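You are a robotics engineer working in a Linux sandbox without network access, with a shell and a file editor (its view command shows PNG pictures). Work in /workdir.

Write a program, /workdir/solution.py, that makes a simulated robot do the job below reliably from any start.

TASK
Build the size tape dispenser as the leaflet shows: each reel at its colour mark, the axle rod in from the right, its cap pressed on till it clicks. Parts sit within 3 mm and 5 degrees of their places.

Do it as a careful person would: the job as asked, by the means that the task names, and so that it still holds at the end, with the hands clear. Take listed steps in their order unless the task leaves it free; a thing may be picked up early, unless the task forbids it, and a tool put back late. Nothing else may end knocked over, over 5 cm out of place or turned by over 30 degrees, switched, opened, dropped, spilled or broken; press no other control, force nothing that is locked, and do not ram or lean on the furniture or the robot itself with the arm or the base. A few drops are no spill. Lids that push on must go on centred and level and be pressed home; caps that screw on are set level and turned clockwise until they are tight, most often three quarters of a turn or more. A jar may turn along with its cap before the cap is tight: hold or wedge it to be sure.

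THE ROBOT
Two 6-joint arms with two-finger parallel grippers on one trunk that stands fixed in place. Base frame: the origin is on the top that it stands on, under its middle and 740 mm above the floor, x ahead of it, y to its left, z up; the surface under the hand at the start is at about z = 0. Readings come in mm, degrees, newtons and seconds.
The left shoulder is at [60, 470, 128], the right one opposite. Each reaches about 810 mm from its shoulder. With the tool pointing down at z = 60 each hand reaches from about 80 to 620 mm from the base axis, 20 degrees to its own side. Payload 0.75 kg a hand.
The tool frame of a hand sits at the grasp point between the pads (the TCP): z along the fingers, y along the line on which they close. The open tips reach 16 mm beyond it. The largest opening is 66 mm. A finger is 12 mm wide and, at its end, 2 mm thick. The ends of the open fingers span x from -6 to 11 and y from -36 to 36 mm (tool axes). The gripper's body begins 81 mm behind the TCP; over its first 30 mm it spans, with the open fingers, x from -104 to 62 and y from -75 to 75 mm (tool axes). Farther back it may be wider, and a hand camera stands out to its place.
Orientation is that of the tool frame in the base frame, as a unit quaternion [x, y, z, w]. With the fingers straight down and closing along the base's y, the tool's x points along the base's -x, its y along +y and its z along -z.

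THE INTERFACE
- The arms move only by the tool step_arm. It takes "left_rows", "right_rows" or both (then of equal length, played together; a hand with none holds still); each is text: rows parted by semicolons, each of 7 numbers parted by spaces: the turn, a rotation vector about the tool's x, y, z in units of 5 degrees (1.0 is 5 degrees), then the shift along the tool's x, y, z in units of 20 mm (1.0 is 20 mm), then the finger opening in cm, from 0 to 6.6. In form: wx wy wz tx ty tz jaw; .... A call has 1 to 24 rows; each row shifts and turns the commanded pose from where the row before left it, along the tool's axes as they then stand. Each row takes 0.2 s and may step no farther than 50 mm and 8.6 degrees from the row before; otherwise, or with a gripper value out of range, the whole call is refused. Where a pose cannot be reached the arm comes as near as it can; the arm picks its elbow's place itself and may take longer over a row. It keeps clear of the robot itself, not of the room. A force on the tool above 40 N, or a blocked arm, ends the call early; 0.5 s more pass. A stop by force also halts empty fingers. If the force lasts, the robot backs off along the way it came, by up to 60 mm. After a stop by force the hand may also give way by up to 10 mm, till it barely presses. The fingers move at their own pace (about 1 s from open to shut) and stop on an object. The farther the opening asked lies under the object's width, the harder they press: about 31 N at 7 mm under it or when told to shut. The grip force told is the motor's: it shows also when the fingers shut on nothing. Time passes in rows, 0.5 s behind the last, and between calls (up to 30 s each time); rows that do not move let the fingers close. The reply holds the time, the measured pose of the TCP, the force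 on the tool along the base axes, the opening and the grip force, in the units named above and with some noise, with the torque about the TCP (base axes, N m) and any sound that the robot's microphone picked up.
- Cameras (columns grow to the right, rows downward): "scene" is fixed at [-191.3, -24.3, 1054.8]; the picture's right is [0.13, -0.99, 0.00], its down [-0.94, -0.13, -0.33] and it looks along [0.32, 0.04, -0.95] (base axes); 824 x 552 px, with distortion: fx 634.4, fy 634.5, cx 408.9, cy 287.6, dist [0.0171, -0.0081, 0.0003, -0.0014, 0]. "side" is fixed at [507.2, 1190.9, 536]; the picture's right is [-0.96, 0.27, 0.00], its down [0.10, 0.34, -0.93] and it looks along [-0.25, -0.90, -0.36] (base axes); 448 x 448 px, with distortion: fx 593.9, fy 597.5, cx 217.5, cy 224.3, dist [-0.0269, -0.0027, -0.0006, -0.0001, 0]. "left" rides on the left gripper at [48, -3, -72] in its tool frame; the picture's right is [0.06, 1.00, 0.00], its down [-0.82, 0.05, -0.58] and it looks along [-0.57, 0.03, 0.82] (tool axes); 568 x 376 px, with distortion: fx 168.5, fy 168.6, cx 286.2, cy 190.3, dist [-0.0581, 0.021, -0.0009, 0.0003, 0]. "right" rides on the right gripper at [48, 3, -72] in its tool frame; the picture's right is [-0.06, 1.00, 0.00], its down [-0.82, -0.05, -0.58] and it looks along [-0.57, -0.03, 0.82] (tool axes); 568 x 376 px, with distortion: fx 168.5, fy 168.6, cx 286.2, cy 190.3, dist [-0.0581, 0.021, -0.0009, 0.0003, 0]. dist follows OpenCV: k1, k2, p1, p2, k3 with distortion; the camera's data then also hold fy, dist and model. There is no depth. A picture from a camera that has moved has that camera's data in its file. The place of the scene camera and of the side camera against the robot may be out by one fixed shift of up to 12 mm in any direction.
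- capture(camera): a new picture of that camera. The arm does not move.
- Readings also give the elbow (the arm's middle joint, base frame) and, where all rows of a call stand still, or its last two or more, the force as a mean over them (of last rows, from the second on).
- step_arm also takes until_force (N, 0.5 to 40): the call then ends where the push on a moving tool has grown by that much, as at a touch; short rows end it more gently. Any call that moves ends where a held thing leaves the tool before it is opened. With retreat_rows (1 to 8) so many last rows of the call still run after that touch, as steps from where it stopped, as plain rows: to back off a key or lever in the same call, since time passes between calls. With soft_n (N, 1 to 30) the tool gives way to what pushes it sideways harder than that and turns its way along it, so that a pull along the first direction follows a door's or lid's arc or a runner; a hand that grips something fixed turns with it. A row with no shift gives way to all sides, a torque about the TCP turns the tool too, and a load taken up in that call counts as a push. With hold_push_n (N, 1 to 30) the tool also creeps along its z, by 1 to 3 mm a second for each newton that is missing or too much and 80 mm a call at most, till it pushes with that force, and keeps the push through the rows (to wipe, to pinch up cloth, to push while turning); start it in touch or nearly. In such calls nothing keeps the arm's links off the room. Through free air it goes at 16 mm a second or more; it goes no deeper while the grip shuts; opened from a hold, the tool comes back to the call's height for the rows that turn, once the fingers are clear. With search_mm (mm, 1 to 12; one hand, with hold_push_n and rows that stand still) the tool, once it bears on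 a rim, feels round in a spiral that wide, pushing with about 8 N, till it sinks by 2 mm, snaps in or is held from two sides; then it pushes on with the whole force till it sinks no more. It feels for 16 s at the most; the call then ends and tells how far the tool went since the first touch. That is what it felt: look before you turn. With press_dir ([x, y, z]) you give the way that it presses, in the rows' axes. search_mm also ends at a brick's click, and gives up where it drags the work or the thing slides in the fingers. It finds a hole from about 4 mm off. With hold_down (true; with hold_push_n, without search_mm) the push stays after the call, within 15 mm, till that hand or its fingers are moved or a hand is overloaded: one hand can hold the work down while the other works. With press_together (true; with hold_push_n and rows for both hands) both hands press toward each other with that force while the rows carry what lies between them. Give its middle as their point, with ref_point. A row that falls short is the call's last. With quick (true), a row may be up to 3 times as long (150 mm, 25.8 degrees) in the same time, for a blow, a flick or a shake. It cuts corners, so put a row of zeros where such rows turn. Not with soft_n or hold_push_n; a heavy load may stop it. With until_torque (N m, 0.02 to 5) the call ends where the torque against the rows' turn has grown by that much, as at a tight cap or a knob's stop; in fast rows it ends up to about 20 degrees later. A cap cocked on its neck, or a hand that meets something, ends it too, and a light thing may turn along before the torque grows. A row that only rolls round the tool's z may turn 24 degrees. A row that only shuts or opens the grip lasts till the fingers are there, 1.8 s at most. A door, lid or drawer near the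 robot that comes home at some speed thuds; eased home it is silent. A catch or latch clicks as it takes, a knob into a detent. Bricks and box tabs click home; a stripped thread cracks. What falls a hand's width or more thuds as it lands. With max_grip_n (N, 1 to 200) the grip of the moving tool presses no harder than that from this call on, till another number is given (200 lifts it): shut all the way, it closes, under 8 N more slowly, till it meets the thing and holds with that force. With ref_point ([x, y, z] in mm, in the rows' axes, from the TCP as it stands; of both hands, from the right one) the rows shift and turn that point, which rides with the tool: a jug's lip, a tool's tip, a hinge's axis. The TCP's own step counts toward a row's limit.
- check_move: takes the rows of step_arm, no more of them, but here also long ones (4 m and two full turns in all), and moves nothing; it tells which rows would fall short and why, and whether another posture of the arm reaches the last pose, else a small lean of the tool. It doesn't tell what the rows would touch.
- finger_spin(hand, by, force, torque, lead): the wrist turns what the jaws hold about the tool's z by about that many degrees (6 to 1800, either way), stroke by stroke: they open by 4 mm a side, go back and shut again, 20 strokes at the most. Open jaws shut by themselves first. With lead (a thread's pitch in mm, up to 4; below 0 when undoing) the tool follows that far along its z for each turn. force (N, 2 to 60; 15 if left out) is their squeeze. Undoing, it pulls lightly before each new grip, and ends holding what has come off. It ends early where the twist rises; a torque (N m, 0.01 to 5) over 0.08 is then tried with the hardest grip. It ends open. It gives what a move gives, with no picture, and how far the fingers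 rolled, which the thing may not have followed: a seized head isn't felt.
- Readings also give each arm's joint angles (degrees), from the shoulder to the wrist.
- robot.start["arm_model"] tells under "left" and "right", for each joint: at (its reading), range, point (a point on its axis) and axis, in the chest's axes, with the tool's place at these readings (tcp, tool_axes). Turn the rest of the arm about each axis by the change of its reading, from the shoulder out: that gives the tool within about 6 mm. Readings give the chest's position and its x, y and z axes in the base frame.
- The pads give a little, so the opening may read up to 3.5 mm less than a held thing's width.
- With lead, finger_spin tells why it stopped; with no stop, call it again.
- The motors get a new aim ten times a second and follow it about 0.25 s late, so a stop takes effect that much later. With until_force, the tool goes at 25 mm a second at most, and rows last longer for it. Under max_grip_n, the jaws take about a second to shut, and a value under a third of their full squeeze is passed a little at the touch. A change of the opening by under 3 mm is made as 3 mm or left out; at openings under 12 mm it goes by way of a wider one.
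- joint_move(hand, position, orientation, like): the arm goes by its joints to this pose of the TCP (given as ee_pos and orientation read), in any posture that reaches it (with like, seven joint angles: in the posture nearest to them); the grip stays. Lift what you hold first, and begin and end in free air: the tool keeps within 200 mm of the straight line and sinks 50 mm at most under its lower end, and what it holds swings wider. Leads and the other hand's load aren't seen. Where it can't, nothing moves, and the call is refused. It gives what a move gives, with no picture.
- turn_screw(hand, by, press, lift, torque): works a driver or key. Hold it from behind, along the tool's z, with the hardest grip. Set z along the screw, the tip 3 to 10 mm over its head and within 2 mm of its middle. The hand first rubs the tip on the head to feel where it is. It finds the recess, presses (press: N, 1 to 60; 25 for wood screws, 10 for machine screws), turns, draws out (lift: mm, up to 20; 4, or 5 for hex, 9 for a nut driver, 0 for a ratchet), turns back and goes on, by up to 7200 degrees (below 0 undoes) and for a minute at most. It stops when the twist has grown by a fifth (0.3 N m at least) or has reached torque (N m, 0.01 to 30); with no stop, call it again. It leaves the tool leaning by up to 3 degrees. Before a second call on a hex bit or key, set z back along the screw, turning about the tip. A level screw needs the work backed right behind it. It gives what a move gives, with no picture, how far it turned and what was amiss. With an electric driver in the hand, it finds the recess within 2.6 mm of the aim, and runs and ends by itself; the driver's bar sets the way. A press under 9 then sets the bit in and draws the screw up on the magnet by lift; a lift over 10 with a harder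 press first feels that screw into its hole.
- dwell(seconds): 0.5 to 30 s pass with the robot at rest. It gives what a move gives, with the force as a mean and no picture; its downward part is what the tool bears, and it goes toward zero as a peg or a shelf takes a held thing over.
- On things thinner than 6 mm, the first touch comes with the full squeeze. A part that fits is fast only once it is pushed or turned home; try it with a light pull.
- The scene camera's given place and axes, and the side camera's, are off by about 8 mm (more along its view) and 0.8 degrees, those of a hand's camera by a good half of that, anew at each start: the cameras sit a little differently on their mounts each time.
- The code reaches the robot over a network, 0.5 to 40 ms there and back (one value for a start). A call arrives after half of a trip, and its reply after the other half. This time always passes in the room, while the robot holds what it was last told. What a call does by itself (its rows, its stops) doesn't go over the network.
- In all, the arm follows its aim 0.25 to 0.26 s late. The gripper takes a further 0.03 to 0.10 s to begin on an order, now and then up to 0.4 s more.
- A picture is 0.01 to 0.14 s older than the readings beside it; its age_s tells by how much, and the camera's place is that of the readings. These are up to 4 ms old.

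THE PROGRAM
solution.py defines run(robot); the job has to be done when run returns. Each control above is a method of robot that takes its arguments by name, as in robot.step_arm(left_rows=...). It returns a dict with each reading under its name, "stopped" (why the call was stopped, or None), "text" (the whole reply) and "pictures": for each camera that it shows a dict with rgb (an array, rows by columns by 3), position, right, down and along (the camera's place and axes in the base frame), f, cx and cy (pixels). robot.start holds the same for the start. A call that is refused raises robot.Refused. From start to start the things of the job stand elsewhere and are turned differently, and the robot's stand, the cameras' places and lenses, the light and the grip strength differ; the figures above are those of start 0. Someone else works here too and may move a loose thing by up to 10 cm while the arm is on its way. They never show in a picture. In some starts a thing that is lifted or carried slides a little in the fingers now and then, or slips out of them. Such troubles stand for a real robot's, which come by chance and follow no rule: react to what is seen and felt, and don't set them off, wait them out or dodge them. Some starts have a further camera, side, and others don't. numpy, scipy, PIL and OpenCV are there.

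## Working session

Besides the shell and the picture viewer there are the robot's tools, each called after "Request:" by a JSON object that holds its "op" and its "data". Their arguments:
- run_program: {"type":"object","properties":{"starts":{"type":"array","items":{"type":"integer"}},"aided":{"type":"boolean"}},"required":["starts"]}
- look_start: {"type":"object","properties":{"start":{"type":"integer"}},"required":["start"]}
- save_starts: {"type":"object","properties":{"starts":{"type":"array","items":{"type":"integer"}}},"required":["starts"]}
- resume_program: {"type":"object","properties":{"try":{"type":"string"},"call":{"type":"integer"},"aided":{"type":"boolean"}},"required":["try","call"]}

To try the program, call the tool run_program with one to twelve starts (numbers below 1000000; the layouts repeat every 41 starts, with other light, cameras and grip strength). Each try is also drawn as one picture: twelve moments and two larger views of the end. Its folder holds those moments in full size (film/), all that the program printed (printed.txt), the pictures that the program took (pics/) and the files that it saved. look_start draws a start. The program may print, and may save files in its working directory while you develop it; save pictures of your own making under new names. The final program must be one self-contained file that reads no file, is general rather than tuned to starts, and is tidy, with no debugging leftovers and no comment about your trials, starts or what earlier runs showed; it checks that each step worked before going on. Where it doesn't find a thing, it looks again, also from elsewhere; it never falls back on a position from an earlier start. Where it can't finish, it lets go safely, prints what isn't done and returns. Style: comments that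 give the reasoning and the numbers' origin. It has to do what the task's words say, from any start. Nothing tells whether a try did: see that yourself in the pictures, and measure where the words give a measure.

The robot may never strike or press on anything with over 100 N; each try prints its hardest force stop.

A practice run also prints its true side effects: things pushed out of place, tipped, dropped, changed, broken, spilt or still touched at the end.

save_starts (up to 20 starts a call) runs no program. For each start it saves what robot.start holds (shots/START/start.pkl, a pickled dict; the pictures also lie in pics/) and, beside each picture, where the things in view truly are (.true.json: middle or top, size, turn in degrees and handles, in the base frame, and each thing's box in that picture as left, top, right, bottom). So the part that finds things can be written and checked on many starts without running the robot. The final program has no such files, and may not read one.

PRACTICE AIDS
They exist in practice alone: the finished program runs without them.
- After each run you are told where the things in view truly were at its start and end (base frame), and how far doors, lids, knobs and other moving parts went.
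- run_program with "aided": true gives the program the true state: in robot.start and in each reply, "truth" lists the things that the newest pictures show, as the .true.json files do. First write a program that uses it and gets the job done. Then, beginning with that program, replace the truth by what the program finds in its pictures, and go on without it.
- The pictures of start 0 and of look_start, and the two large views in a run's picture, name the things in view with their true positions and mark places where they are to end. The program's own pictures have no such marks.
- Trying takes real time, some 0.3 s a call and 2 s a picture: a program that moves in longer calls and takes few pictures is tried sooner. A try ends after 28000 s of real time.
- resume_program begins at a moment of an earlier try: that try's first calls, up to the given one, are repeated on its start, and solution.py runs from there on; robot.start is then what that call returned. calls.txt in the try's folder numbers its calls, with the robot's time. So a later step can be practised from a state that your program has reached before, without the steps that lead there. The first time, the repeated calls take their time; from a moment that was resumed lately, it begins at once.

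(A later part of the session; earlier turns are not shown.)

```bash
cd /workdir; cat src/10* src/20* src/30*
```

```text
from itertools import product

import cv2
import numpy as np
from scipy.optimize import least_squares, linear_sum_assignment
from scipy.spatial.transform import Rotation

# ---------------------------------------------------------------------------
# Poses (4 x 4, mm and degrees)
# ---------------------------------------------------------------------------

norm = np.linalg.norm
inv = np.linalg.inv


def unit(v):
    v = np.asarray(v, float)
    return v / np.maximum(norm(v, axis=-1, keepdims=True), 1e-9)


def pose(position=(0, 0, 0), axes=None):
    T = np.eye(4)
    T[:3, 3] = position
    if axes is not None:
        T[:3, :3] = axes
    return T


def shift(x=0.0, y=0.0, z=0.0):
    return pose((x, y, z))


def turn(axis, degrees):
    return pose(axes=Rotation.from_euler(axis, degrees, degrees=True).as_matrix())


def step_pose(v):
    """The pose of a shift v[:3] and a rotation vector v[3:]."""
    return pose(v[:3], Rotation.from_rotvec(np.radians(v[3:6])).as_matrix())


def pose_step(T):
    """The inverse of step_pose."""
    return np.r_[T[:3, 3], np.degrees(Rotation.from_matrix(T[:3, :3]).as_rotvec())]


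def apply(T, points):
    return np.asarray(points, float) @ T[:3, :3].T + T[:3, 3]


def yaw_of(T):
    return np.degrees(np.arctan2(T[1, 0], T[0, 0]))


def angle_between(a, b):
    return np.degrees(np.arccos(np.clip(unit(a) @ unit(b), -1, 1)))


def between(A, B, share):
    """The pose that lies this share of the straight way from A to B."""
    return A @ step_pose(share * pose_step(inv(A) @ B))


def level_pose(x, y, yaw):
    return shift(x, y) @ turn('z', yaw)


def flattened(T):
    return level_pose(T[0, 3], T[1, 3], yaw_of(T))


def spun(T, toward):
    """T turned about its own y till its z points as nearly as can be toward a direction."""
    x, _, z = np.asarray(toward, float) @ T[:3, :3]
    return T @ turn('y', np.degrees(np.arctan2(x, z)))


UP = np.array([0.0, 0.0, 1.0])
# Fingers straight down, closing along y.
DOWN = pose(axes=np.diag([-1.0, 1.0, -1.0]))

# ---------------------------------------------------------------------------
# The arms' links, from robot.start['arm_model'] with all joints turned to zero.
# Joints: waist, shoulder, elbow, forearm roll, wrist pitch, wrist roll.
# ---------------------------------------------------------------------------

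UPPER_ARM, FOREARM, HAND = np.array([59.55, 0.0, 300.0]), 300.0, 199.8
JOINT_LOW = np.array([-175, -104, 2, -175, -105, -175.0])
JOINT_HIGH = np.array([175, 70, 178, 175, 126, 175.0])


def joint_frames(shoulder, q):
    """The frames behind each joint, and the tool's last."""
    frames, T = [], pose(shoulder)
    links = (np.zeros(3), np.zeros(3), UPPER_ARM, np.zeros(3), (0, 0, FOREARM), np.zeros(3))
    for link, about_y, a in zip(links, (0, 1, 1, 0, 1, 0), np.radians(q)):
        c, s = np.cos(a), np.sin(a)
        T = T @ pose(link, [[c, 0, s], [0, 1, 0], [-s, 0, c]] if about_y else [[c, -s, 0], [s, c, 0], [0, 0, 1]])
        frames.append(T)
    return frames + [T @ shift(z=HAND)]


def forward(shoulder, q):
    return joint_frames(shoulder, q)[-1]


def backward(shoulder, T, near=None):
    """Joint angles for a tool pose, with the elbow up; out of reach, the arm is straight.

    Of the wrist's two postures it takes the one nearer to the angles near, else the usual one.
    """
    wrist = T[:3, 3] - HAND * T[:3, 2] - shoulder
    upper, crook = norm(UPPER_ARM), np.arctan2(UPPER_ARM[0], UPPER_ARM[2])
    bend = np.arccos(np.clip((wrist @ wrist - upper ** 2 - FOREARM ** 2) / (2 * upper * FOREARM), -1, 1))
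    lean = np.arctan2(norm(wrist[:2]), wrist[2]) - np.arctan2(FOREARM * np.sin(bend), upper + FOREARM * np.cos(bend))
    q = np.degrees([np.arctan2(wrist[1], wrist[0]), lean - crook, bend + crook])
    R = (turn('z', q[0]) @ turn('y', q[1] + q[2]))[:3, :3].T @ T[:3, :3]
    angles = np.degrees([np.arctan2(R[1, 2], R[0, 2]), np.arccos(np.clip(R[2, 2], -1, 1)),
                         np.arctan2(R[2, 1], -R[2, 0])])
    flipped = (angles * [1, -1, 1] + [0, 180, 0] + 720) % 360 - 180
    if near is not None and norm(flipped - near[3:]) < norm(angles - near[3:]):
        angles = flipped
    return np.r_[q, angles]


def jacobian(shoulder, q):
    """How the TCP shifts (mm) and turns (degrees), in the room's axes, per degree of each joint."""
    frames = joint_frames(shoulder, q)
    axes = np.array([F[:3, 1 if about_y else 2] for F, about_y in zip(frames, (0, 1, 1, 0, 1, 0))])
    levers = np.array([frames[-1][:3, 3] - F[:3, 3] for F in frames[:6]])
    return np.c_[np.radians(np.cross(axes, levers)), axes].T


# ---------------------------------------------------------------------------
# Pictures and the fitting of shapes to their edges
# ---------------------------------------------------------------------------

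# Colours (RGB) of the materials' upward faces as the hand cameras show them.
PAINT = dict(table=(165, 165, 150), walnut=(142, 90, 60), groove=(45, 25, 15),
             ply=(205, 172, 115), rack=(75, 76, 80), board=(165, 130, 86),
             red=(178, 53, 54), yellow=(228, 184, 59), green=(60, 127, 73),
             blue=(68, 93, 158), tape=(200, 195, 180), orange=(187, 91, 28),
             brass=(125, 89, 28), steel=(120, 118, 114), black=(34, 32, 32),
             knob=(58, 56, 56), hole=(40, 30, 20))
MATERIALS = list(PAINT)
VAGUE = ('groove', 'hole', 'tape', 'steel')     # no colour to go by
# Brightness, red against green and yellow against blue. Brightness counts
# least, as shadows change it most.
OPPONENT = np.array([[1 / 6, 1 / 6, 1 / 6], [1.2, -1.2, 0], [0.45, 0.45, -0.9]], np.float32)
PAINT_FEATURES = np.array([PAINT[m] for m in MATERIALS], float) @ OPPONENT.T


def tint_of(rgb):
    rgb = np.log(np.asarray(rgb, np.float32) + 10)
    return np.stack([rgb.mean(-1), rgb[..., 0] - rgb[..., 1], rgb[..., 1] - rgb[..., 2]], -1)


class Picture:
    """One camera picture with its lens; T is the camera's pose (x right, y down, z along)."""

    def __init__(self, data):
        self.rgb = np.asarray(data['rgb'])
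        self.height, self.width = self.rgb.shape[:2]
        self.focal = np.array([data['f'], data.get('fy', data['f'])], float)
        self.centre = np.array([data['cx'], data['cy']], float)
        self.dist = np.array(data.get('dist', np.zeros(5)), float)
        axes = np.c_[data['right'], data['down'], data['along']]
        self.T = pose(data['position'], Rotation.from_matrix(axes).as_matrix())
        self.features = cv2.GaussianBlur(self.rgb.astype(np.float32) @ OPPONENT.T, (0, 0), 0.6)
        self.blind = np.zeros((self.height, self.width), bool)
        # A fit may move the camera by about sigma along and about the axes of pivot.
        self.pivot, self.sigma = self.T.copy(), np.zeros(6)
        self._tints = None

    def move(self, M):
        self.T, self.pivot = M @ self.T, M @ self.pivot

    def _distort(self, xy):
        k1, k2, p1, p2, k3 = self.dist
        x, y = xy[..., 0], xy[..., 1]
        r2 = np.minimum(x * x + y * y, 6.0)     # the polynomial holds inside the picture only
        gain = 1 + r2 * (k1 + r2 * (k2 + r2 * k3))
        return np.stack([x * gain + 2 * p1 * x * y + p2 * (r2 + 2 * x * x),
                         y * gain + p1 * (r2 + 2 * y * y) + 2 * p2 * x * y], -1)

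    def pixels(self, local):
        """Pixels of points given in the camera's own axes."""
        xy = local[..., :2] / np.maximum(local[..., 2:], 1.0)
        return self._distort(xy) * self.focal + self.centre

    def project(self, points):
        return self.pixels(apply(inv(self.T), points))

    def rays(self, uv):
        """Unit directions of the rays through pixels, in the room's axes."""
        want = (np.asarray(uv, float) - self.centre) / self.focal
        xy = want.copy()
        for _ in range(12):
            xy += 0.8 * (want - self._distort(xy))
        return unit(np.concatenate([xy, np.ones_like(xy[..., :1])], -1)) @ self.T[:3, :3].T

    def on_level(self, uv, z):
        """Where the rays through pixels meet the level plane at height z."""
        d = self.rays(uv)
        return self.T[:3, 3] + d * (z - self.T[2, 3]) / np.minimum(d[..., 2:], -1e-6)

    def sample(self, uv, image=None):
        """Values between the pixels; uv is rows x columns x 2."""
        uv = uv.astype(np.float32)
        return cv2.remap(self.features if image is None else image, uv[..., 0], uv[..., 1],
                         cv2.INTER_LINEAR, borderMode=cv2.BORDER_REPLICATE)

    def shows(self, uv, margin=3):
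        """Which pixels lie inside the picture and not behind the hand's own fingers."""
        u, v = uv[..., 0], uv[..., 1]
        inside = (u > margin) & (u < self.width - 1 - margin) & (v > margin) & (v < self.height - 1 - margin)
        return inside & ~self.blind[np.where(inside, v, 0).astype(int), np.where(inside, u, 0).astype(int)]

    def tints(self):
        """Log brightness and log colour ratios, balanced so that the grey table has its usual colour."""
        if self._tints is None:
            tints, table = tint_of(cv2.GaussianBlur(self.rgb, (0, 0), 0.8)), tint_of(PAINT['table'])
            grid = np.stack(np.meshgrid(np.arange(0, 480, 12), np.arange(-480, 481, 12), [0]), -1).reshape(-1, 3)
            grid = grid[(grid - self.T[:3, 3]) @ self.T[:3, 2] > 20]
            uv = self.project(grid)
            u, v = uv[self.shows(uv)].astype(int).T
            grey = tints[v, u]
            grey = grey[(norm(grey[:, 1:] - table[1:], axis=1) < 0.22) & (grey[:, 0] > table[0] - 0.6)]
            self._tints = tints + (table - np.median(grey, 0) if len(grey) > 40 else 0)
        return self._tints


class Shape:
    """A rigid shape of boxes and cylinders, with sample points along their edges."""

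    def __init__(self):
        self.boxes, self.rounds = [], []
        self.points, self.tangents = np.zeros((0, 3)), np.zeros((0, 3))

    def line(self, a, b, spacing=3.0):
        a, b = np.array(a, float), np.array(b, float)
        n = max(1, int(round(norm(b - a) / spacing)))
        self.points = np.r_[self.points, a + (b - a) * ((np.arange(n) + 0.5) / n)[:, None]]
        self.tangents = np.r_[self.tangents, np.tile(unit(b - a), (n, 1))]

    def box(self, xs, ys, zs, material, spacing=3.0):
        """A box between the given bounds; without a spacing it only hides what is behind it."""
        self.boxes.append((np.array([xs, ys, zs], float).T, MATERIALS.index(material)))
        if spacing:
            for i in (0, 1):
                for j in (0, 1):
                    self.line((xs[0], ys[i], zs[j]), (xs[1], ys[i], zs[j]), spacing)
                    self.line((xs[i], ys[0], zs[j]), (xs[i], ys[1], zs[j]), spacing)
                    self.line((xs[i], ys[j], zs[0]), (xs[i], ys[j], zs[1]), spacing)
        return self

    def round(self, radius, ys, material, x=0.0, z=0.0, spacing=2.0):
        """A cylinder along y through (x, z)."""
        self.rounds.append((radius, np.array(ys, float), np.array([x, 0, z], float),
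                            MATERIALS.index(material), spacing))
        if spacing:
            a = np.linspace(0, 2 * np.pi, max(12, int(2 * np.pi * radius / spacing)), endpoint=False)
            for y in ys if abs(ys[1] - ys[0]) > 0.2 else ys[:1]:
                self.points = np.r_[self.points, np.c_[x + radius * np.cos(a), 0 * a + y, z + radius * np.sin(a)]]
                self.tangents = np.r_[self.tangents, np.c_[-np.sin(a), 0 * a, np.cos(a)]]
        return self

    def join(self, other, offset):
        """Adds the solids of another shape, shifted by offset."""
        self.points = np.r_[self.points, other.points + offset]
        self.boxes += [(bounds + offset, material) for bounds, material in other.boxes]
        self.rounds += [(radius, ys + offset[1], middle + offset * [1, 0, 1], material, None)
                        for radius, ys, middle, material, _ in other.rounds]

    def edges(self, eye):
        """The edge samples, with the cylinders' outlines as seen from eye."""
        points, tangents = [self.points], [self.tangents]
        for radius, ys, middle, _, spacing in self.rounds:
            n = int((ys[1] - ys[0]) / spacing) if spacing else 0
            to_eye = (eye - middle)[[0, 2]]
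            if n == 0 or norm(to_eye) < 1.05 * radius:
                continue
            y = ys[0] + (ys[1] - ys[0]) * (np.arange(n) + 0.5) / n
            for side in (-1, 1):
                a = np.arctan2(to_eye[1], to_eye[0]) + side * np.arccos(radius / norm(to_eye))
                points.append(middle + np.c_[0 * y + radius * np.cos(a), y, 0 * y + radius * np.sin(a)])
                tangents.append(np.tile([0.0, 1.0, 0.0], (n, 1)))
        return np.concatenate(points), np.concatenate(tangents)

    def cast(self, eye, rays):
        """Distance, material and surface normal of the first hit of each ray."""
        rays = np.where(np.abs(rays) < 1e-9, 1e-9, rays)
        depth, paint, normal = np.full(len(rays), np.inf), np.zeros(len(rays), int), np.zeros((len(rays), 3))
        for bounds, material in self.boxes:
            t = (bounds[:, None, :] - eye) / rays
            enter = t.min(0)
            near = enter.max(1)
            hit = np.flatnonzero((near < t.max(0).min(1)) & (near > 0) & (near < depth))
            axis = enter[hit].argmax(1)
            depth[hit], paint[hit], normal[hit] = near[hit], material, 0
            normal[hit, axis] = -np.sign(rays[hit, axis])
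        for radius, ys, middle, material, _ in self.rounds:
            o, d = (eye - middle)[[0, 2]], rays[:, [0, 2]]
            a, b = (d * d).sum(1), d @ o
            square = b * b - a * (o @ o - radius ** 2)
            root = np.sqrt(np.maximum(square, 0))
            t = (ys[:, None] - eye[1]) / rays[:, 1]
            side, end = (-b - root) / a, t.min(0)
            near = np.maximum(side, end)
            hit = np.flatnonzero((square > 0) & (near < np.minimum((-b + root) / a, t.max(0)))
                                 & (near > 0) & (near < depth))
            depth[hit], paint[hit] = near[hit], material
            outward = (eye - middle + rays[hit] * near[hit, None]) * [1, 0, 1] / radius
            normal[hit] = np.where((side > end)[hit, None], outward, -np.sign(rays[hit]) * [0, 1, 0])
        return depth, paint, normal

    def distance(self, points, enough):
        """How far each point lies outside the shape; beyond enough, only roughly."""
        if len(self.points):
            rough = np.maximum(self.points.min(0) - points, points - self.points.max(0)).max(1)
            if rough.min() > enough:
                return rough
        gaps = [np.maximum(bounds[0] - points, points - bounds[1]) for bounds, _ in self.boxes]
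        gaps += [np.c_[norm((points - middle)[:, [0, 2]], axis=1) - radius,
                       np.maximum(ys[0] - points[:, 1], points[:, 1] - ys[1])] for radius, ys, middle, _, _ in self.rounds]
        return np.min([norm(np.maximum(g, 0), axis=1) + np.minimum(g.max(1), 0) for g in gaps], 0)


class Body:
< truncated lines 330-456 >
...)] = -np.einsum('nc,ncd->nd', slope, twist(points, pic.pivot))
            for i, body in enumerate(bodies):
                mine = owner == i
                for moved in (body, body.on):
                    if moved in things:
                        J[mine, things.index(moved)] += np.einsum('nc,ncd->nd', slope[mine],
                                                                  twist(points[mine], moved.pivot))
            # The shapes are true to about 0.3 mm, which near the lens is more than a pixel.
            scale = np.hypot(1, 0.3 * norm(slope, axis=1))
            offset, weight = nearest_edges(pic, uv, across, step, reach + 0.5)
            parts.append((owner, J.reshape(len(uv), -1)[:, free] / scale[:, None], offset / scale, weight))
        if not parts:
            break
        owner, J, offset, weight = map(np.concatenate, zip(*parts))
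        x = np.zeros(free.sum())
        # Neighbouring samples err alike, so each counts as if it were 1.2 pixels unsure.
        for width in reach * np.array([1.0, 0.6, 0.4, 0.3, 0.3, 0.3]):
            w = weight / (1 + ((offset - J @ x) / max(width, 0.5)) ** 2) ** 2 / 1.2 ** 2
            H = (J.T * w) @ J + np.diag(sigma[free] ** -2.0)
            x = np.linalg.solve(H, (J.T * w) @ offset - total[free] / sigma[free] ** 2)
        change, covariance = np.zeros(len(sigma)), np.zeros((len(sigma), len(sigma)))
        change[free], covariance[np.ix_(free, free)] = x, inv(H)
        total += change
        move_all(things, change.reshape(-1, 6))
        for i, thing in enumerate(things):
            thing.covariance = covariance[6 * i:6 * i + 6, 6 * i:6 * i + 6]
            thing.spread = np.sqrt(np.diag(thing.covariance))
        found = (weight > 0.3) & (np.abs(offset - J @ x) < 0.9)
        for i, body in enumerate(bodies):
            body.seen = int((owner == i).sum())
            body.match = found[owner == i].sum() / max(body.seen, 1)


def search(pic, bodies, ground='table', tries=2500):
    """Brings the camera and the first body near their fit from far off: random trial poses,
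    narrowed down on ever sharper copies of the picture. Bodies that sit in the first go along."""
    main = bodies[0]
    riders = [i for i, b in enumerate(bodies) if b is main or b.on is main]
    owner, points, across, step = visible_edges(pic, bodies, ground)
    random = np.random.default_rng(0)
    index = random.permutation(np.flatnonzero(np.isin(owner, riders)))[:260]
    if len(index) < 6:
        return
    points, across, step = points[index], across[index], step[index]
    sigma = np.r_[pic.sigma * (main.on is not pic), main.sigma]

    def moves(trials, T):
        M = np.tile(np.eye(4), (len(trials), 1, 1))
        M[:, :3, :3], M[:, :3, 3] = Rotation.from_rotvec(np.radians(trials[:, 3:])).as_matrix(), trials[:, :3]
        return T @ M @ inv(T)

    def project(trials):
        M = inv(moves(trials[:, :6], pic.pivot) @ pic.T) @ moves(trials[:, 6:], main.T)
        return pic.pixels(points @ M[:, :3, :3].transpose(0, 2, 1) + M[:, None, :3, 3])

    trials = np.r_[np.zeros((1, 12)), 1.2 * random.normal(size=(tries, 12))] * (sigma > 0)
    # The blur matches the spacing of the trials, in pixels.
    scatter = np.median(norm(project(trials[1:200] * sigma) - pic.project(points), axis=2))
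    for width in (0.45, 0.25, 0.14, 0.08, 0.04):
        blur = float(np.clip(0.45 * width * scatter, 0.8, 4.0))
        image = cv2.GaussianBlur(pic.features, (0, 0), blur)
        uv = project(trials * sigma)
        low, high = pic.sample(uv - 1.2 * blur * across, image), pic.sample(uv + 1.2 * blur * across, image)
        light = 95 / (15 + np.maximum(low[..., 0], high[..., 0]))
        strength = ((high - low) * unit(step)).sum(2) * light / np.sqrt(45 * norm(step, axis=1))
        score = np.where(pic.shows(uv, 1), np.clip(strength, -0.2, 0.6), 0.05).mean(1) - 0.001 * (trials ** 2).sum(1)
        best = trials[np.argsort(-score)[:40]]
        trials = np.r_[best, np.repeat(best, tries // 80, 0)]
        trials[40:] += 0.6 * width * random.normal(size=trials[40:].shape) * (sigma > 0)
    steps = np.zeros((1 + len(bodies), 6))
    steps[:2] = (best[0] * sigma).reshape(2, 6)
    move_all([pic] + bodies, steps)


def likeness(tints, material):
    """From 0 to 1: how much tints look like the material, lit or in shade."""
    paint = tint_of(PAINT[material])
    off = tints - paint
    bright = np.maximum(np.maximum(off[..., 0] - 0.2, -0.7 - off[..., 0]), 0) / 0.2
    # Strong colours fade or deepen with the light far more than their hue changes.
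    depth, hue = norm(paint[1:]), unit(paint[1:] + 1e-3)
    along = off[..., 1:] @ hue / (0.08 + 0.27 * depth)
    aside = off[..., 1:] @ np.array([-hue[1], hue[0]]) / (0.07 + 0.07 * depth)
    return np.exp(-0.5 * (bright ** 2 + along ** 2 + aside ** 2)).astype(np.float32)


def spot(pic, shape, T, level, radius, yaws=(0,), cell=2.0, most=3):
    """Looks for a shape within radius of the pose T, turned about the upright by any of yaws.

    The picture is flattened onto the plane at height level and compared with the shape's
    colours, which also have to end at its outline. Gives the best few as (score, pose).
    """
    extent = int(norm(shape.points, axis=1).max() * 1.25 / cell) + 6
    span = extent + int(radius / cell)
    steps = np.arange(-span, span + 1) * cell
    ground = np.stack(np.meshgrid(T[0, 3] + steps, T[1, 3] + steps, [level], indexing='ij'), -1)[:, :, 0]
    eye, uv = pic.T[:3, 3], pic.project(ground)
    shown = (pic.shows(uv, 1) & ((ground - eye) @ pic.T[:3, 2] > 20)).astype(np.float32)
    tints = pic.sample(uv, pic.tints())
    middle = slice(span - extent, span + extent + 1)
    rays = unit(ground[middle, middle] - eye).reshape(-1, 3)
    maps, scores, poses = {}, [], []

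    def total(image, mask):
        return cv2.matchTemplate(image, mask.astype(np.float32), cv2.TM_CCORR)

    for yaw in yaws:
        poses.append(pose(T[:3, 3], (turn('z', yaw) @ T)[:3, :3]))
        depth, paint, _ = shape.cast(apply(inv(poses[-1]), eye), rays @ poses[-1][:3, :3])
        paint = np.where(np.isfinite(depth), paint, -1).reshape(2 * extent + 1, -1)
        counts = {m: (paint == i).sum() for i, m in enumerate(MATERIALS) if m not in VAGUE and (paint == i).any()}
        if not counts:
            return []
        for m in counts:
            if m not in maps:
                maps[m] = likeness(tints, m) * shown
        inner = np.isin(paint, [MATERIALS.index(m) for m in counts])
        away = cv2.distanceTransform((paint < 0).astype(np.uint8), cv2.DIST_L2, 3) * cell
        rim = (away > 3) & (away < 12)
        # What is out of view counts for nothing, but at least half has to be in view.
        inside = sum(total(maps[m], paint == MATERIALS.index(m)) for m in counts)
        inside /= np.maximum(total(shown, inner), 0.5 * inner.sum()) + 0.1 * inner.sum()
        outside = total(maps[max(counts, key=counts.get)], rim) / np.maximum(total(shown, rim), 0.3 * rim.sum())
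        scores.append(inside - outside)
    turned, score = np.argmax(scores, 0), np.max(scores, 0)
    x, y = np.meshgrid(*[steps[extent:len(steps) - extent]] * 2, indexing='ij')
    score[np.hypot(x, y) > radius + cell] = -1
    found = []
    for _ in range(most):
        k = np.unravel_index(score.argmax(), score.shape)
        if score[k] > 0.1:
            found.append((float(score[k]), shift(x[k], y[k]) @ poses[turned[k]]))
        score[np.hypot(x - x[k], y - y[k]) < 22] = -1
    return found


# ---------------------------------------------------------------------------
# The parts, as measured in close pictures. In each part's own axes y runs along
# the dispenser (to the left), x away from the colour marks and z up.
# ---------------------------------------------------------------------------

COLOURS = ('red', 'yellow', 'green', 'blue')
SLOTS = (-84, -42, 0, 42, 84)           # y of the base's slots, and of the holder's
BAYS = (63, 21, -21, -63)               # y of the colour marks and their reels
RESTS = (-115, -77, -39)                # y of the rod and the rollers on the board
AXLE_X, AXLE_Z = 4.0, 50.4              # the line of the dividers' holes, in the base's axes
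FACE = 87.0                             # y of the outer dividers' outer faces, either way
NOTCHES, NOTCH_Z = (41, -33), 77.2      # where the rollers lie
KNOB, TIP = -42.0, 146.0                # y of the face of the rod's knob, and of its tip
KNOB_END = KNOB - 18.1


def spans(start, cuts, half_width, end):
    """What is left between start and end when a gap is cut about each of cuts."""
    return np.r_[start, np.add.outer(cuts, [-half_width, half_width]).ravel(), end].reshape(-1, 2)


def make_base(colours):
    """Five slots between two rims, and for each reel a colour mark and a pair of ribs."""
    floor, deck, rim, chamfer = 10.5, 20.9, 22.0, 0.2
    x0, x1, whole = AXLE_X - 51.3, AXLE_X + 51.3, (-110, 110)
    s = Shape().box((-64, 64), whole, (0, floor - 0.1), 'walnut')
    s.box((-64, x0 - chamfer), whole, (floor, rim), 'walnut').box((x1 + chamfer, 64), whole, (floor, rim), 'walnut')
    s.box((x0 - chamfer, x0), whole, (floor, deck), 'walnut', None)
    s.box((x1, x1 + chamfer), whole, (floor, deck), 'walnut', None)
    for y0, y1 in spans(-110, SLOTS, 3.3, 110):
        s.box((x0, x1), (y0, y1), (floor, deck - chamfer), 'walnut', None)
        s.box((x0, x1), (y0 + chamfer * (y0 > -110), y1 - chamfer * (y1 < 110)), (deck - chamfer, deck), 'walnut', None)
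    for y in whole:
        s.line((x0, y, deck), (x1, y, deck))
    for y in SLOTS:
        s.box((x0, x1), (y - 3.3, y + 3.3), (floor - 0.1, deck - chamfer), 'groove')
    for colour, y in zip(colours, BAYS):
        s.box((-62.6, -49.3), (y - 16.5, y + 16.5), (rim, rim + 0.02), colour, 2.0)
        for x in (AXLE_X - 20.65, AXLE_X + 20.65):
            s.box((x - 3.25, x + 3.25), (y - 14.9, y + 14.9), (deck, 27), 'walnut')
    return s


def make_divider():
    """About the middle of its countersunk hole; two notches in its top."""
    faces, notch_floor, top, chamfer = (-3, 3), 22.9, 35.0, 2.1
    s = Shape().box((-50, 50), faces, (-40, notch_floor), 'ply', 2.0)
    for x0, x1 in spans(-50, (-37, 37), 4.35, 50):
        s.box((x0, x1), faces, (notch_floor, top - chamfer), 'ply', None)
        s.box((x0 + chamfer, x1 - chamfer), faces, (top - chamfer, top), 'ply', None)
        for y in faces:
            s.line((x0 + chamfer, y, top), (x1 - chamfer, y, top), 2.0)
            for x in (x0, x1):
                s.line((x, y, notch_floor), (x, y, top - chamfer), 2.0)
        for x in (x0, x1):
            s.line((x, -3, top - chamfer), (x, 3, top - chamfer), 1.5)
    return s.round(6.15, (-3.02, 3.02), 'hole')


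def make_holder():
    """A plate with two slotted rails, in which the dividers stand at first."""
    s = Shape().box((-55, 55), (-110, 110), (0, 5), 'rack')
    for ys in spans(-105, SLOTS, 3.3, 105):
        for x in (-30, 30):
            s.box((x - 6.15, x + 6.15), ys, (5, 18.3), 'rack')
    return s


def make_board():
    """With two notched rests for the rollers and the rod."""
    s = Shape().box((-114.8, 114.8), (-139.6, 139.6), (0, 8), 'board', 4.0)
    for ys in spans(-133.6, RESTS, 5, -21):
        for x in (-60, 60):
            s.box((x - 4.8, x + 4.8), ys, (8, 26), 'board')
    return s


def make_reel(colour):
    s = Shape().round(28, (-12, -10.05), colour).round(28, (10.05, 12), colour)
    return s.round(26.7, (-10.05, 10.05), 'tape').round(10.8, (-12.02, 12.02), 'hole')


def make_cap():
    """Its opening faces -y; its closed end is chamfered."""
    s = Shape().round(10.95, (-10, 8), 'orange', spacing=1.2).round(9, (8, 10), 'orange', spacing=None)
    return s.round(9, (10, 10.02), 'orange', spacing=1.2)


def make_rod(steel=2.0, chamfers=1.0):
    """About the point where it is gripped, just clear of the rest that it lies on.
    Without a spacing of their samples, the steel's or the chamfers' edges are not looked for."""
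    s = Shape().round(11.85, (KNOB_END + 1.2, KNOB - 1.2), 'knob', spacing=1.2)
    if chamfers:
        s.round(10.65, (KNOB_END, KNOB), 'knob', spacing=chamfers)
    s.round(3.9, (KNOB - 1.2, TIP - 11), 'steel', spacing=steel)
    return s.round(2.5, (TIP - 11, TIP), 'steel', spacing=steel)


def make_roller():
    s = Shape().round(7.8, (-99.9, -90.3), 'brass').round(7.8, (90.3, 99.9), 'brass')
    return s.round(3.9, (-90.3, 90.3), 'brass')


BASE, DIVIDER, HOLDER, BOARD = make_base(COLOURS), make_divider(), make_holder(), make_board()
CAP, ROD, ROLLER = make_cap(), make_rod(), make_roller()
# From near by, the steel mirrors what is about it and only the knob shows well; from above, its chamfers shine.
HELD_ROD, THREADED_ROD = make_rod(None), make_rod(None, None)
REELS = {colour: make_reel(colour) for colour in COLOURS}
# The room that the leaflet (A3) and its stand take up, about the middle of its lower edge,
# with 8 mm more for the doubt in its place.
LEAFLET = Shape().box((-8, 170), (-218, 218), (-8, 305), 'table', None)
LYING = turn('x', 90)       # a reel or the cap with its axis upright


def read_marks(pictures):
    """The colours of the marks from left to right, from pictures placed in the base's axes."""
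    # Beside the lettering, at both ends of each mark.
    points = np.array([[(x, y + side, 22) for x in (-59, -56, -53) for side in (-14, 14)] for y in BAYS], float)
    votes = 0
    for pic in pictures:
        uv = pic.project(points)
        tints = pic.sample(uv, pic.tints())
        votes = votes + np.array([(likeness(tints, colour) * pic.shows(uv)).sum(1) for colour in COLOURS])
    return [COLOURS[i] for i in linear_sum_assignment(-votes.T)[1]]


def find_leaflet(pic):
    """The pose of the leaflet, which leans back by 27 degrees, by the pattern of its eight drawings."""
    y, z = (v.ravel() for v in np.meshgrid(np.arange(-225, 226, 10.0), np.arange(-15, 240, 15.0)))
    dark = 0.3 * ((np.abs(y) > 210) | (z < 0))
    for y0, z0, half_height, depth in ((148, 200, 18, 1), (48, 195, 25, 0.4), (-52, 197, 25, 0.4), (-152, 197, 22, 0.3),
                                       (130, 50, 35, 0.3), (48, 65, 25, 0.4), (-52, 72, 24, 0.9), (-152, 72, 29, 1)):
        dark[np.hypot((y - y0) / 46, (z - z0) / half_height) < 1] = depth
    sheet, light = np.c_[0 * y, y, z], cv2.GaussianBlur(pic.tints()[..., 0], (0, 0), 2.0)
    places = np.stack(np.meshgrid(np.arange(380, 581, 5), np.arange(-180, 201, 5), [0]), -1).reshape(-1, 1, 3)
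    found = []
    for yaw in (-5, 0, 5):
        lean = turn('z', yaw) @ turn('y', 27)
        uv = pic.project(places + apply(lean, sheet))
        shown = pic.shows(uv)
        a, b = (shown * (v - (shown * v).sum(1, keepdims=True) / (shown.sum(1, keepdims=True) + 1e-6))
                for v in (-pic.sample(uv, light), dark))
        score = (unit(a) * unit(b)).sum(1) * shown.mean(1) ** 0.25
        found.append((score.max(), shift(*places[score.argmax(), 0]) @ lean))
    return max(found, key=lambda entry: entry[0])[1]
```

```bash
cd /workdir; sed -n 195,330p src/20*; cat src/40*
```

```text
        return np.min([norm(np.maximum(g, 0), axis=1) + np.minimum(g.max(1), 0) for g in gaps], 0)


class Body:
    """A shape at a pose, for one fit.

    sigma: how far it may be off, along and about its own axes (0: not at all).
    on: a body that it sits in, or a picture whose hand holds it; it moves with that.
    used: False if it only hides other things.
    """

    def __init__(self, shape, T, sigma=(0,) * 6, on=None, used=True):
        self.shape, self.T, self.sigma = shape, T.copy(), np.array(sigma, float)
        self.on, self.used = on, used
        self.seen, self.match, self.spread = 0, 0.0, self.sigma

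    @property
    def pivot(self):
        return self.T

    def move(self, M):
        self.T = M @ self.T


def look_through(pic, bodies, uv, ground):
    """Distance and expected colour of what the pixels uv show."""
    eye, rays = pic.T[:3, 3], pic.rays(uv)
    depth = np.full(len(uv), 1e4)
    paint, normal = np.full(len(uv), MATERIALS.index(ground)), np.tile([0.0, 0.0, 1.0], (len(uv), 1))
    for body in bodies:
        d, m, n = body.shape.cast(apply(inv(body.T), eye), rays @ body.T[:3, :3])
        hit = d < depth
        depth[hit], paint[hit], normal[hit] = d[hit], m[hit], n[hit] @ body.T[:3, :3].T
    # The light comes from above: upright faces show about half as bright.
    shade = 0.55 + 0.45 * np.clip(normal[:, 2], -0.3, 1)
    return depth, PAINT_FEATURES[paint] * shade[:, None]


def visible_edges(pic, bodies, ground):
    """The edge samples in view: owner, point, pixel normal and expected colour step."""
    eye = pic.T[:3, 3]
    owner, points, tangents = [], [], []
    for i, body in enumerate(bodies):
        if body.used:
            p, t = body.shape.edges(apply(inv(body.T), eye))
            owner.append(np.full(len(p), i))
            points.append(apply(body.T, p))
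            tangents.append(t @ body.T[:3, :3].T)
    owner, points, tangents = map(np.concatenate, (owner, points, tangents))
    uv = pic.project(points)
    along = pic.project(points + tangents) - uv
    keep = pic.shows(uv) & ((points - eye) @ pic.T[:3, 2] > 15)
    # An edge seen end on says little; of samples that crowd in one place, one is enough.
    keep &= norm(np.cross(tangents, unit(points - eye)), axis=1) > 0.2
    owner, points, uv, along = owner[keep], points[keep], uv[keep], unit(along[keep])
    across = np.c_[-along[:, 1], along[:, 0]]
    across *= np.where(across @ [0.8, 0.6] < 0, -1, 1)[:, None]
    offsets = np.array([-0.15, 0.15, -1.3, 1.3])
    depth, colour = look_through(pic, bodies, (uv + offsets[:, None, None] * across).reshape(-1, 2), ground)
    depth, colour = depth.reshape(4, -1), colour.reshape(4, -1, 3)
    step, wide_step = colour[1] - colour[0], colour[3] - colour[2]
    size = norm(step, axis=1)
    keep = (depth[:2].min(0) > norm(points - eye, axis=1) - 3.5) & (size > 12)
    # Where a second edge runs within the blur, the two cannot be told apart.
    keep &= norm(wide_step - step, axis=1) < 0.6 * size
    cell = np.c_[np.floor(uv / 2), np.round(across * 1.2)][keep]
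    index = np.flatnonzero(keep)[np.unique(cell, axis=0, return_index=True)[1]]
    return owner[index], points[index], across[index], step[index]


def edge_strength(pic, uv, across, step, reach):
    """How well the picture shows the expected colour step, every half pixel across each edge."""
    offsets = np.arange(-reach - 1.5, reach + 1.6, 0.5)
    line = uv[:, None] + offsets[None, :, None] * across[:, None]
    along = np.c_[across[:, 1], -across[:, 0]][:, None]
    profile = (pic.sample(line - along) + pic.sample(line) + pic.sample(line + along)) / 3
    change = profile[:, 4:] - profile[:, :-4]
    # Steps count in proportion to the brightness about them, so shadows do no harm.
    light = 95 / (15 + profile[..., 0].max(1))
    strength = np.einsum('nkc,nc->nk', change, unit(step)) * (light / np.sqrt(45 * norm(step, axis=1)))[:, None]
    return offsets[2:-2], np.where(pic.shows(line[:, 2:-2], 1), strength, 0)


def nearest_edges(pic, uv, across, step, reach):
    """For each sample the offset (pixels) of the likeliest edge and its weight (0: none)."""
    offsets, strength = edge_strength(pic, uv, across, step, reach)
    middle = strength[:, 1:-1]
    peak = (middle >= strength[:, :-2]) & (middle > strength[:, 2:]) & (middle > 0.1)
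    merit = np.where(peak, np.sqrt(np.clip(middle, 0, 0.8)) * np.exp(-0.5 * (offsets[1:-1] / reach) ** 2), 0)
    k, n = merit.argmax(1) + 1, np.arange(len(uv))
    a, b, c = strength[n, k - 1], strength[n, k], strength[n, k + 1]
    offset = offsets[k] + 0.25 * (a - c) / np.minimum(a - 2 * b + c, -1e-6) * (merit.max(1) > 0)
    return offset, np.where(merit.max(1) > 0, np.clip(b / 0.4, 0, 1), 0)


def twist(points, T):
    """How points move (n x 3 x 6) with small steps (mm, degrees) along and about the axes of T."""
    axes = T[:3, :3].T
    turning = np.radians(np.cross(axes[None], (points - T[:3, 3])[:, None]))
    return np.concatenate([np.broadcast_to(axes, turning.shape), turning], 1).transpose(0, 2, 1)


def move_all(things, steps):
    """Moves each picture and body by its own step and by that of what carries it."""
    moves = [t.pivot @ step_pose(step) @ inv(t.pivot) for t, step in zip(things, steps)]
    for thing, move in zip(things, moves):
        carrier = getattr(thing, 'on', None)
        thing.move(moves[things.index(carrier)] @ move if carrier in things else move)


def fit(pictures, bodies, reaches=(6, 4, 2.5, 1.5), ground='table'):
    """Moves the cameras and the bodies till the bodies' edges lie on those of the pictures.

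    Each pass looks for edges within its reach (pixels). Afterwards each body tells how
    many of its samples were in view (seen), what share was found (match) and how sure
    its pose is (spread, covariance).
    """
    things = pictures + bodies
    sigma = np.concatenate([t.sigma for t in things])
    free = sigma > 0
    total = np.zeros(len(sigma))
    for reach in reaches:
        parts = []
        for pic in pictures:
            owner, points, across, step = visible_edges(pic, bodies, ground)
            if len(owner) == 0:
                continue
            uv = pic.project(points)
            slope = np.stack([((pic.project(points + 0.1 * e) - uv) * across).sum(1) * 10 for e in np.eye(3)], 1)
            J = np.zeros((len(uv), len(things), 6))
            J[:, things.index(pic)] = -np.einsum('nc,ncd->nd', slope, twist(points, pic.pivot))
            for i, body in enumerate(bodies):
                mine = owner == i
                for moved in (body, body.on):
                    if moved in things:
                        J[mine, things.index(moved)] += np.einsum('nc,ncd->nd', slope[mine],


# ---------------------------------------------------------------------------
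# The hand. Its camera sits up to 10 mm from its stated place, so it is placed
# anew by the outlines of the fingers, which it always sees.
# ---------------------------------------------------------------------------

OPEN = 66.0
# The cameras' mean poses in their tools' axes, as steps.
MOUNTS = dict(left=(46.9, -2.9, -71.8, -28.06, -26.45, 83.62), right=(46.9, 2.9, -71.8, -26.86, -28.55, 90.21))
# Straight pieces of a finger's outline, measured in pictures (tool axes, y from its pad):
# the two ends, how many samples, the way to the bright side, the least opening that shows it.
FINGER_OUTLINE = (((6.17, 0.06, 16.3), (-1.6, -0.02, 15.52), 5, (0, -1, 0), 0),
                  ((-1.9, 0.16, 14.45), (-23.04, 5.87, -44.8), 24, (0, -1, 0), 0),
                  ((8.39, 1.68, 16.3), (15.81, 17.96, -20.98), 16, (1, 0, 0.3), 0),
                  ((9.41, 6.34, -40.69), (7.38, 5.55, -30.58), 6, (-1, 0, 0), 50),
                  ((15.57, 7.81, -55.54), (7.58, 7.71, -55.56), 8, (0, 0, 1), 35),
                  ((10.14, 6.47, -43.25), (14.81, 7.08, -48.26), 8, (-1, 0, -1), 35))
# A finger's cross-sections from tip to root: z, least and greatest x, inner and outer y.
FINGER = np.array([(16, -3, 9, 0, 2), (8, -5, 10, 0, 5.5), (0, -7.5, 12, 0, 9), (-10, -11, 14, 1, 13.5),
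                   (-21, -15, 16, 2, 18), (-35, -20, 20, 4, 24), (-50, -25, 24, 6, 40), (-66, -25, 24, 6, 42)])
# The rest of the hand as boxes: rail, camera, bracket and motor.
HAND_BOXES = (((-26, 26), (-75, 75), (-111, -81)), ((30, 62), (-16, 16), (-100, -70)),
              ((-104, -26), (-26, 26), (-135, -86)), ((-32, 32), (-38, 38), (-200, -111)))
HAND_BODY = np.concatenate([Shape().box(*bounds, 'black', 18.0).points for bounds in HAND_BOXES])


def hand_shape(gap):
    s = Shape()
    for (z1, *thin), (z0, *thick) in zip(FINGER, FINGER[1:]):
        x0, x1, y0, y1 = np.mean([thin, thick], 0)
        s.box((x0, x1), (gap / 2 + y0, gap / 2 + y1), (z0, z1), 'black', None)
        s.box((x0, x1), (-gap / 2 - y1, -gap / 2 - y0), (z0, z1), 'black', None)
    for bounds in HAND_BOXES:
        s.box(*bounds, 'black', None)
    return s


def hand_points(gap):
    """Points all over the hand, for judging its clearance."""
    fingers = [(x, side * (gap / 2 + y), z) for z, x0, x1, y0, y1 in FINGER
               for x in (x0, (x0 + x1) / 2, x1) for y in (y0, y1) for side in (-1, 1)]
    return np.r_[fingers, HAND_BODY]


def finger_samples(gap):
    """Points on both fingers' outlines, the outline's direction there and the way to the bright side."""
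    samples = [(np.multiply((p + (0, gap / 2, 0), unit(np.subtract(b, a)), bright), (1, side, 1)))
               for side in (-1, 1) for a, b, n, bright, least in FINGER_OUTLINE if gap >= least
               for p in np.linspace(a, b, n)]
    return np.array(samples).transpose(1, 0, 2)


def find_mount(pictures, usual):
    """The camera's pose in the tool's axes, from pictures that show the empty fingers."""
    def outline(pic, mount):
        points, tangents, bright = finger_samples(pic.gap)
        uv, ahead, aside = (pic.pixels(apply(inv(mount), p))
                            for p in (points, points + 0.1 * tangents, points + 0.1 * bright))
        across = unit(ahead - uv)[:, ::-1] * [-1, 1]
        return points, uv, across * np.sign(((aside - uv) * across).sum(1))[:, None]

    def mount_at(x):
        return shift(*x[:3]) @ usual @ step_pose(np.r_[0, 0, 0, x[3:]])

    # First every whole millimetre within 12 mm, for the darkest fingers on the brightest ground.
    shifts = np.stack(np.meshgrid(*[np.arange(-12, 12.1)] * 3), -1).reshape(-1, 3)
    score = 0
    for pic in pictures[:3]:
        points, _, across = outline(pic, usual)
        uv = pic.pixels(apply(inv(usual), points[::2] - shifts[:, None]))
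        light = np.log(cv2.GaussianBlur(pic.features[..., 0], (0, 0), 1.5) + 8)
        step = pic.sample(uv + 3 * across[::2], light) - pic.sample(uv - 3 * across[::2], light)
        score = score + np.clip(step, -1, 0.7).sum(1)
    x = np.r_[shifts[score.argmax()], 0, 0, 0]
    stiffness = np.array([5, 5, 5, 0.3, 0.3, 0.3]) ** -2
    for reach in (5, 4, 3, 2, 1.5, 1.5):
        H, pull = np.diag(stiffness), -stiffness * x
        for pic in pictures:
            _, uv, across = outline(pic, mount_at(x))
            offset, weight = nearest_edges(pic, uv, across, np.tile([50.0, 0, 0], (len(uv), 1)), reach)
            weight = weight / (1 + (offset / max(reach / 3, 0.4)) ** 2) ** 2 * 4 / len(pictures)
            J = np.array([((outline(pic, mount_at(x + 0.01 * e))[1] - uv) * across).sum(1) * 100 for e in np.eye(6)])
            H, pull = H + (J * weight) @ J.T, pull + (J * weight) @ offset
        x = x + np.linalg.solve(H, pull)
    return mount_at(x)


def finger_mask(pic, mount):
    """The pixels that the fingers cover: all below these two lines and outward of them."""
    mask = np.zeros((pic.height, pic.width), np.uint8)
    for side in (-1, 1):
        for corners, drop in (([(17.4, 21, -27.5), (8, 0.5, 16.8), (-2.3, 0, 15.8), (-25.6, 6.5, -52.5), (-18, 8, -70)], 60),
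                              ([(23, 60, -41), (23, 6, -41), (-18, 8, -70)], 0)):
            line = np.concatenate([np.linspace(a, b, 8) for a, b in zip(corners, corners[1:])])
            uv = pic.pixels(apply(inv(mount), (line + (0, pic.gap / 2, 0)) * (1, side, 1)))
            far = pic.width / 2 + 500 * side
            uv = np.r_[[[far, uv[0, 1] + drop]], uv, [[uv[-1, 0], 600], [far, 600]]]
            cv2.fillPoly(mask, [np.round(uv).astype(np.int32)], 1)
    return cv2.dilate(mask, np.ones((7, 7), np.uint8)) > 0
```

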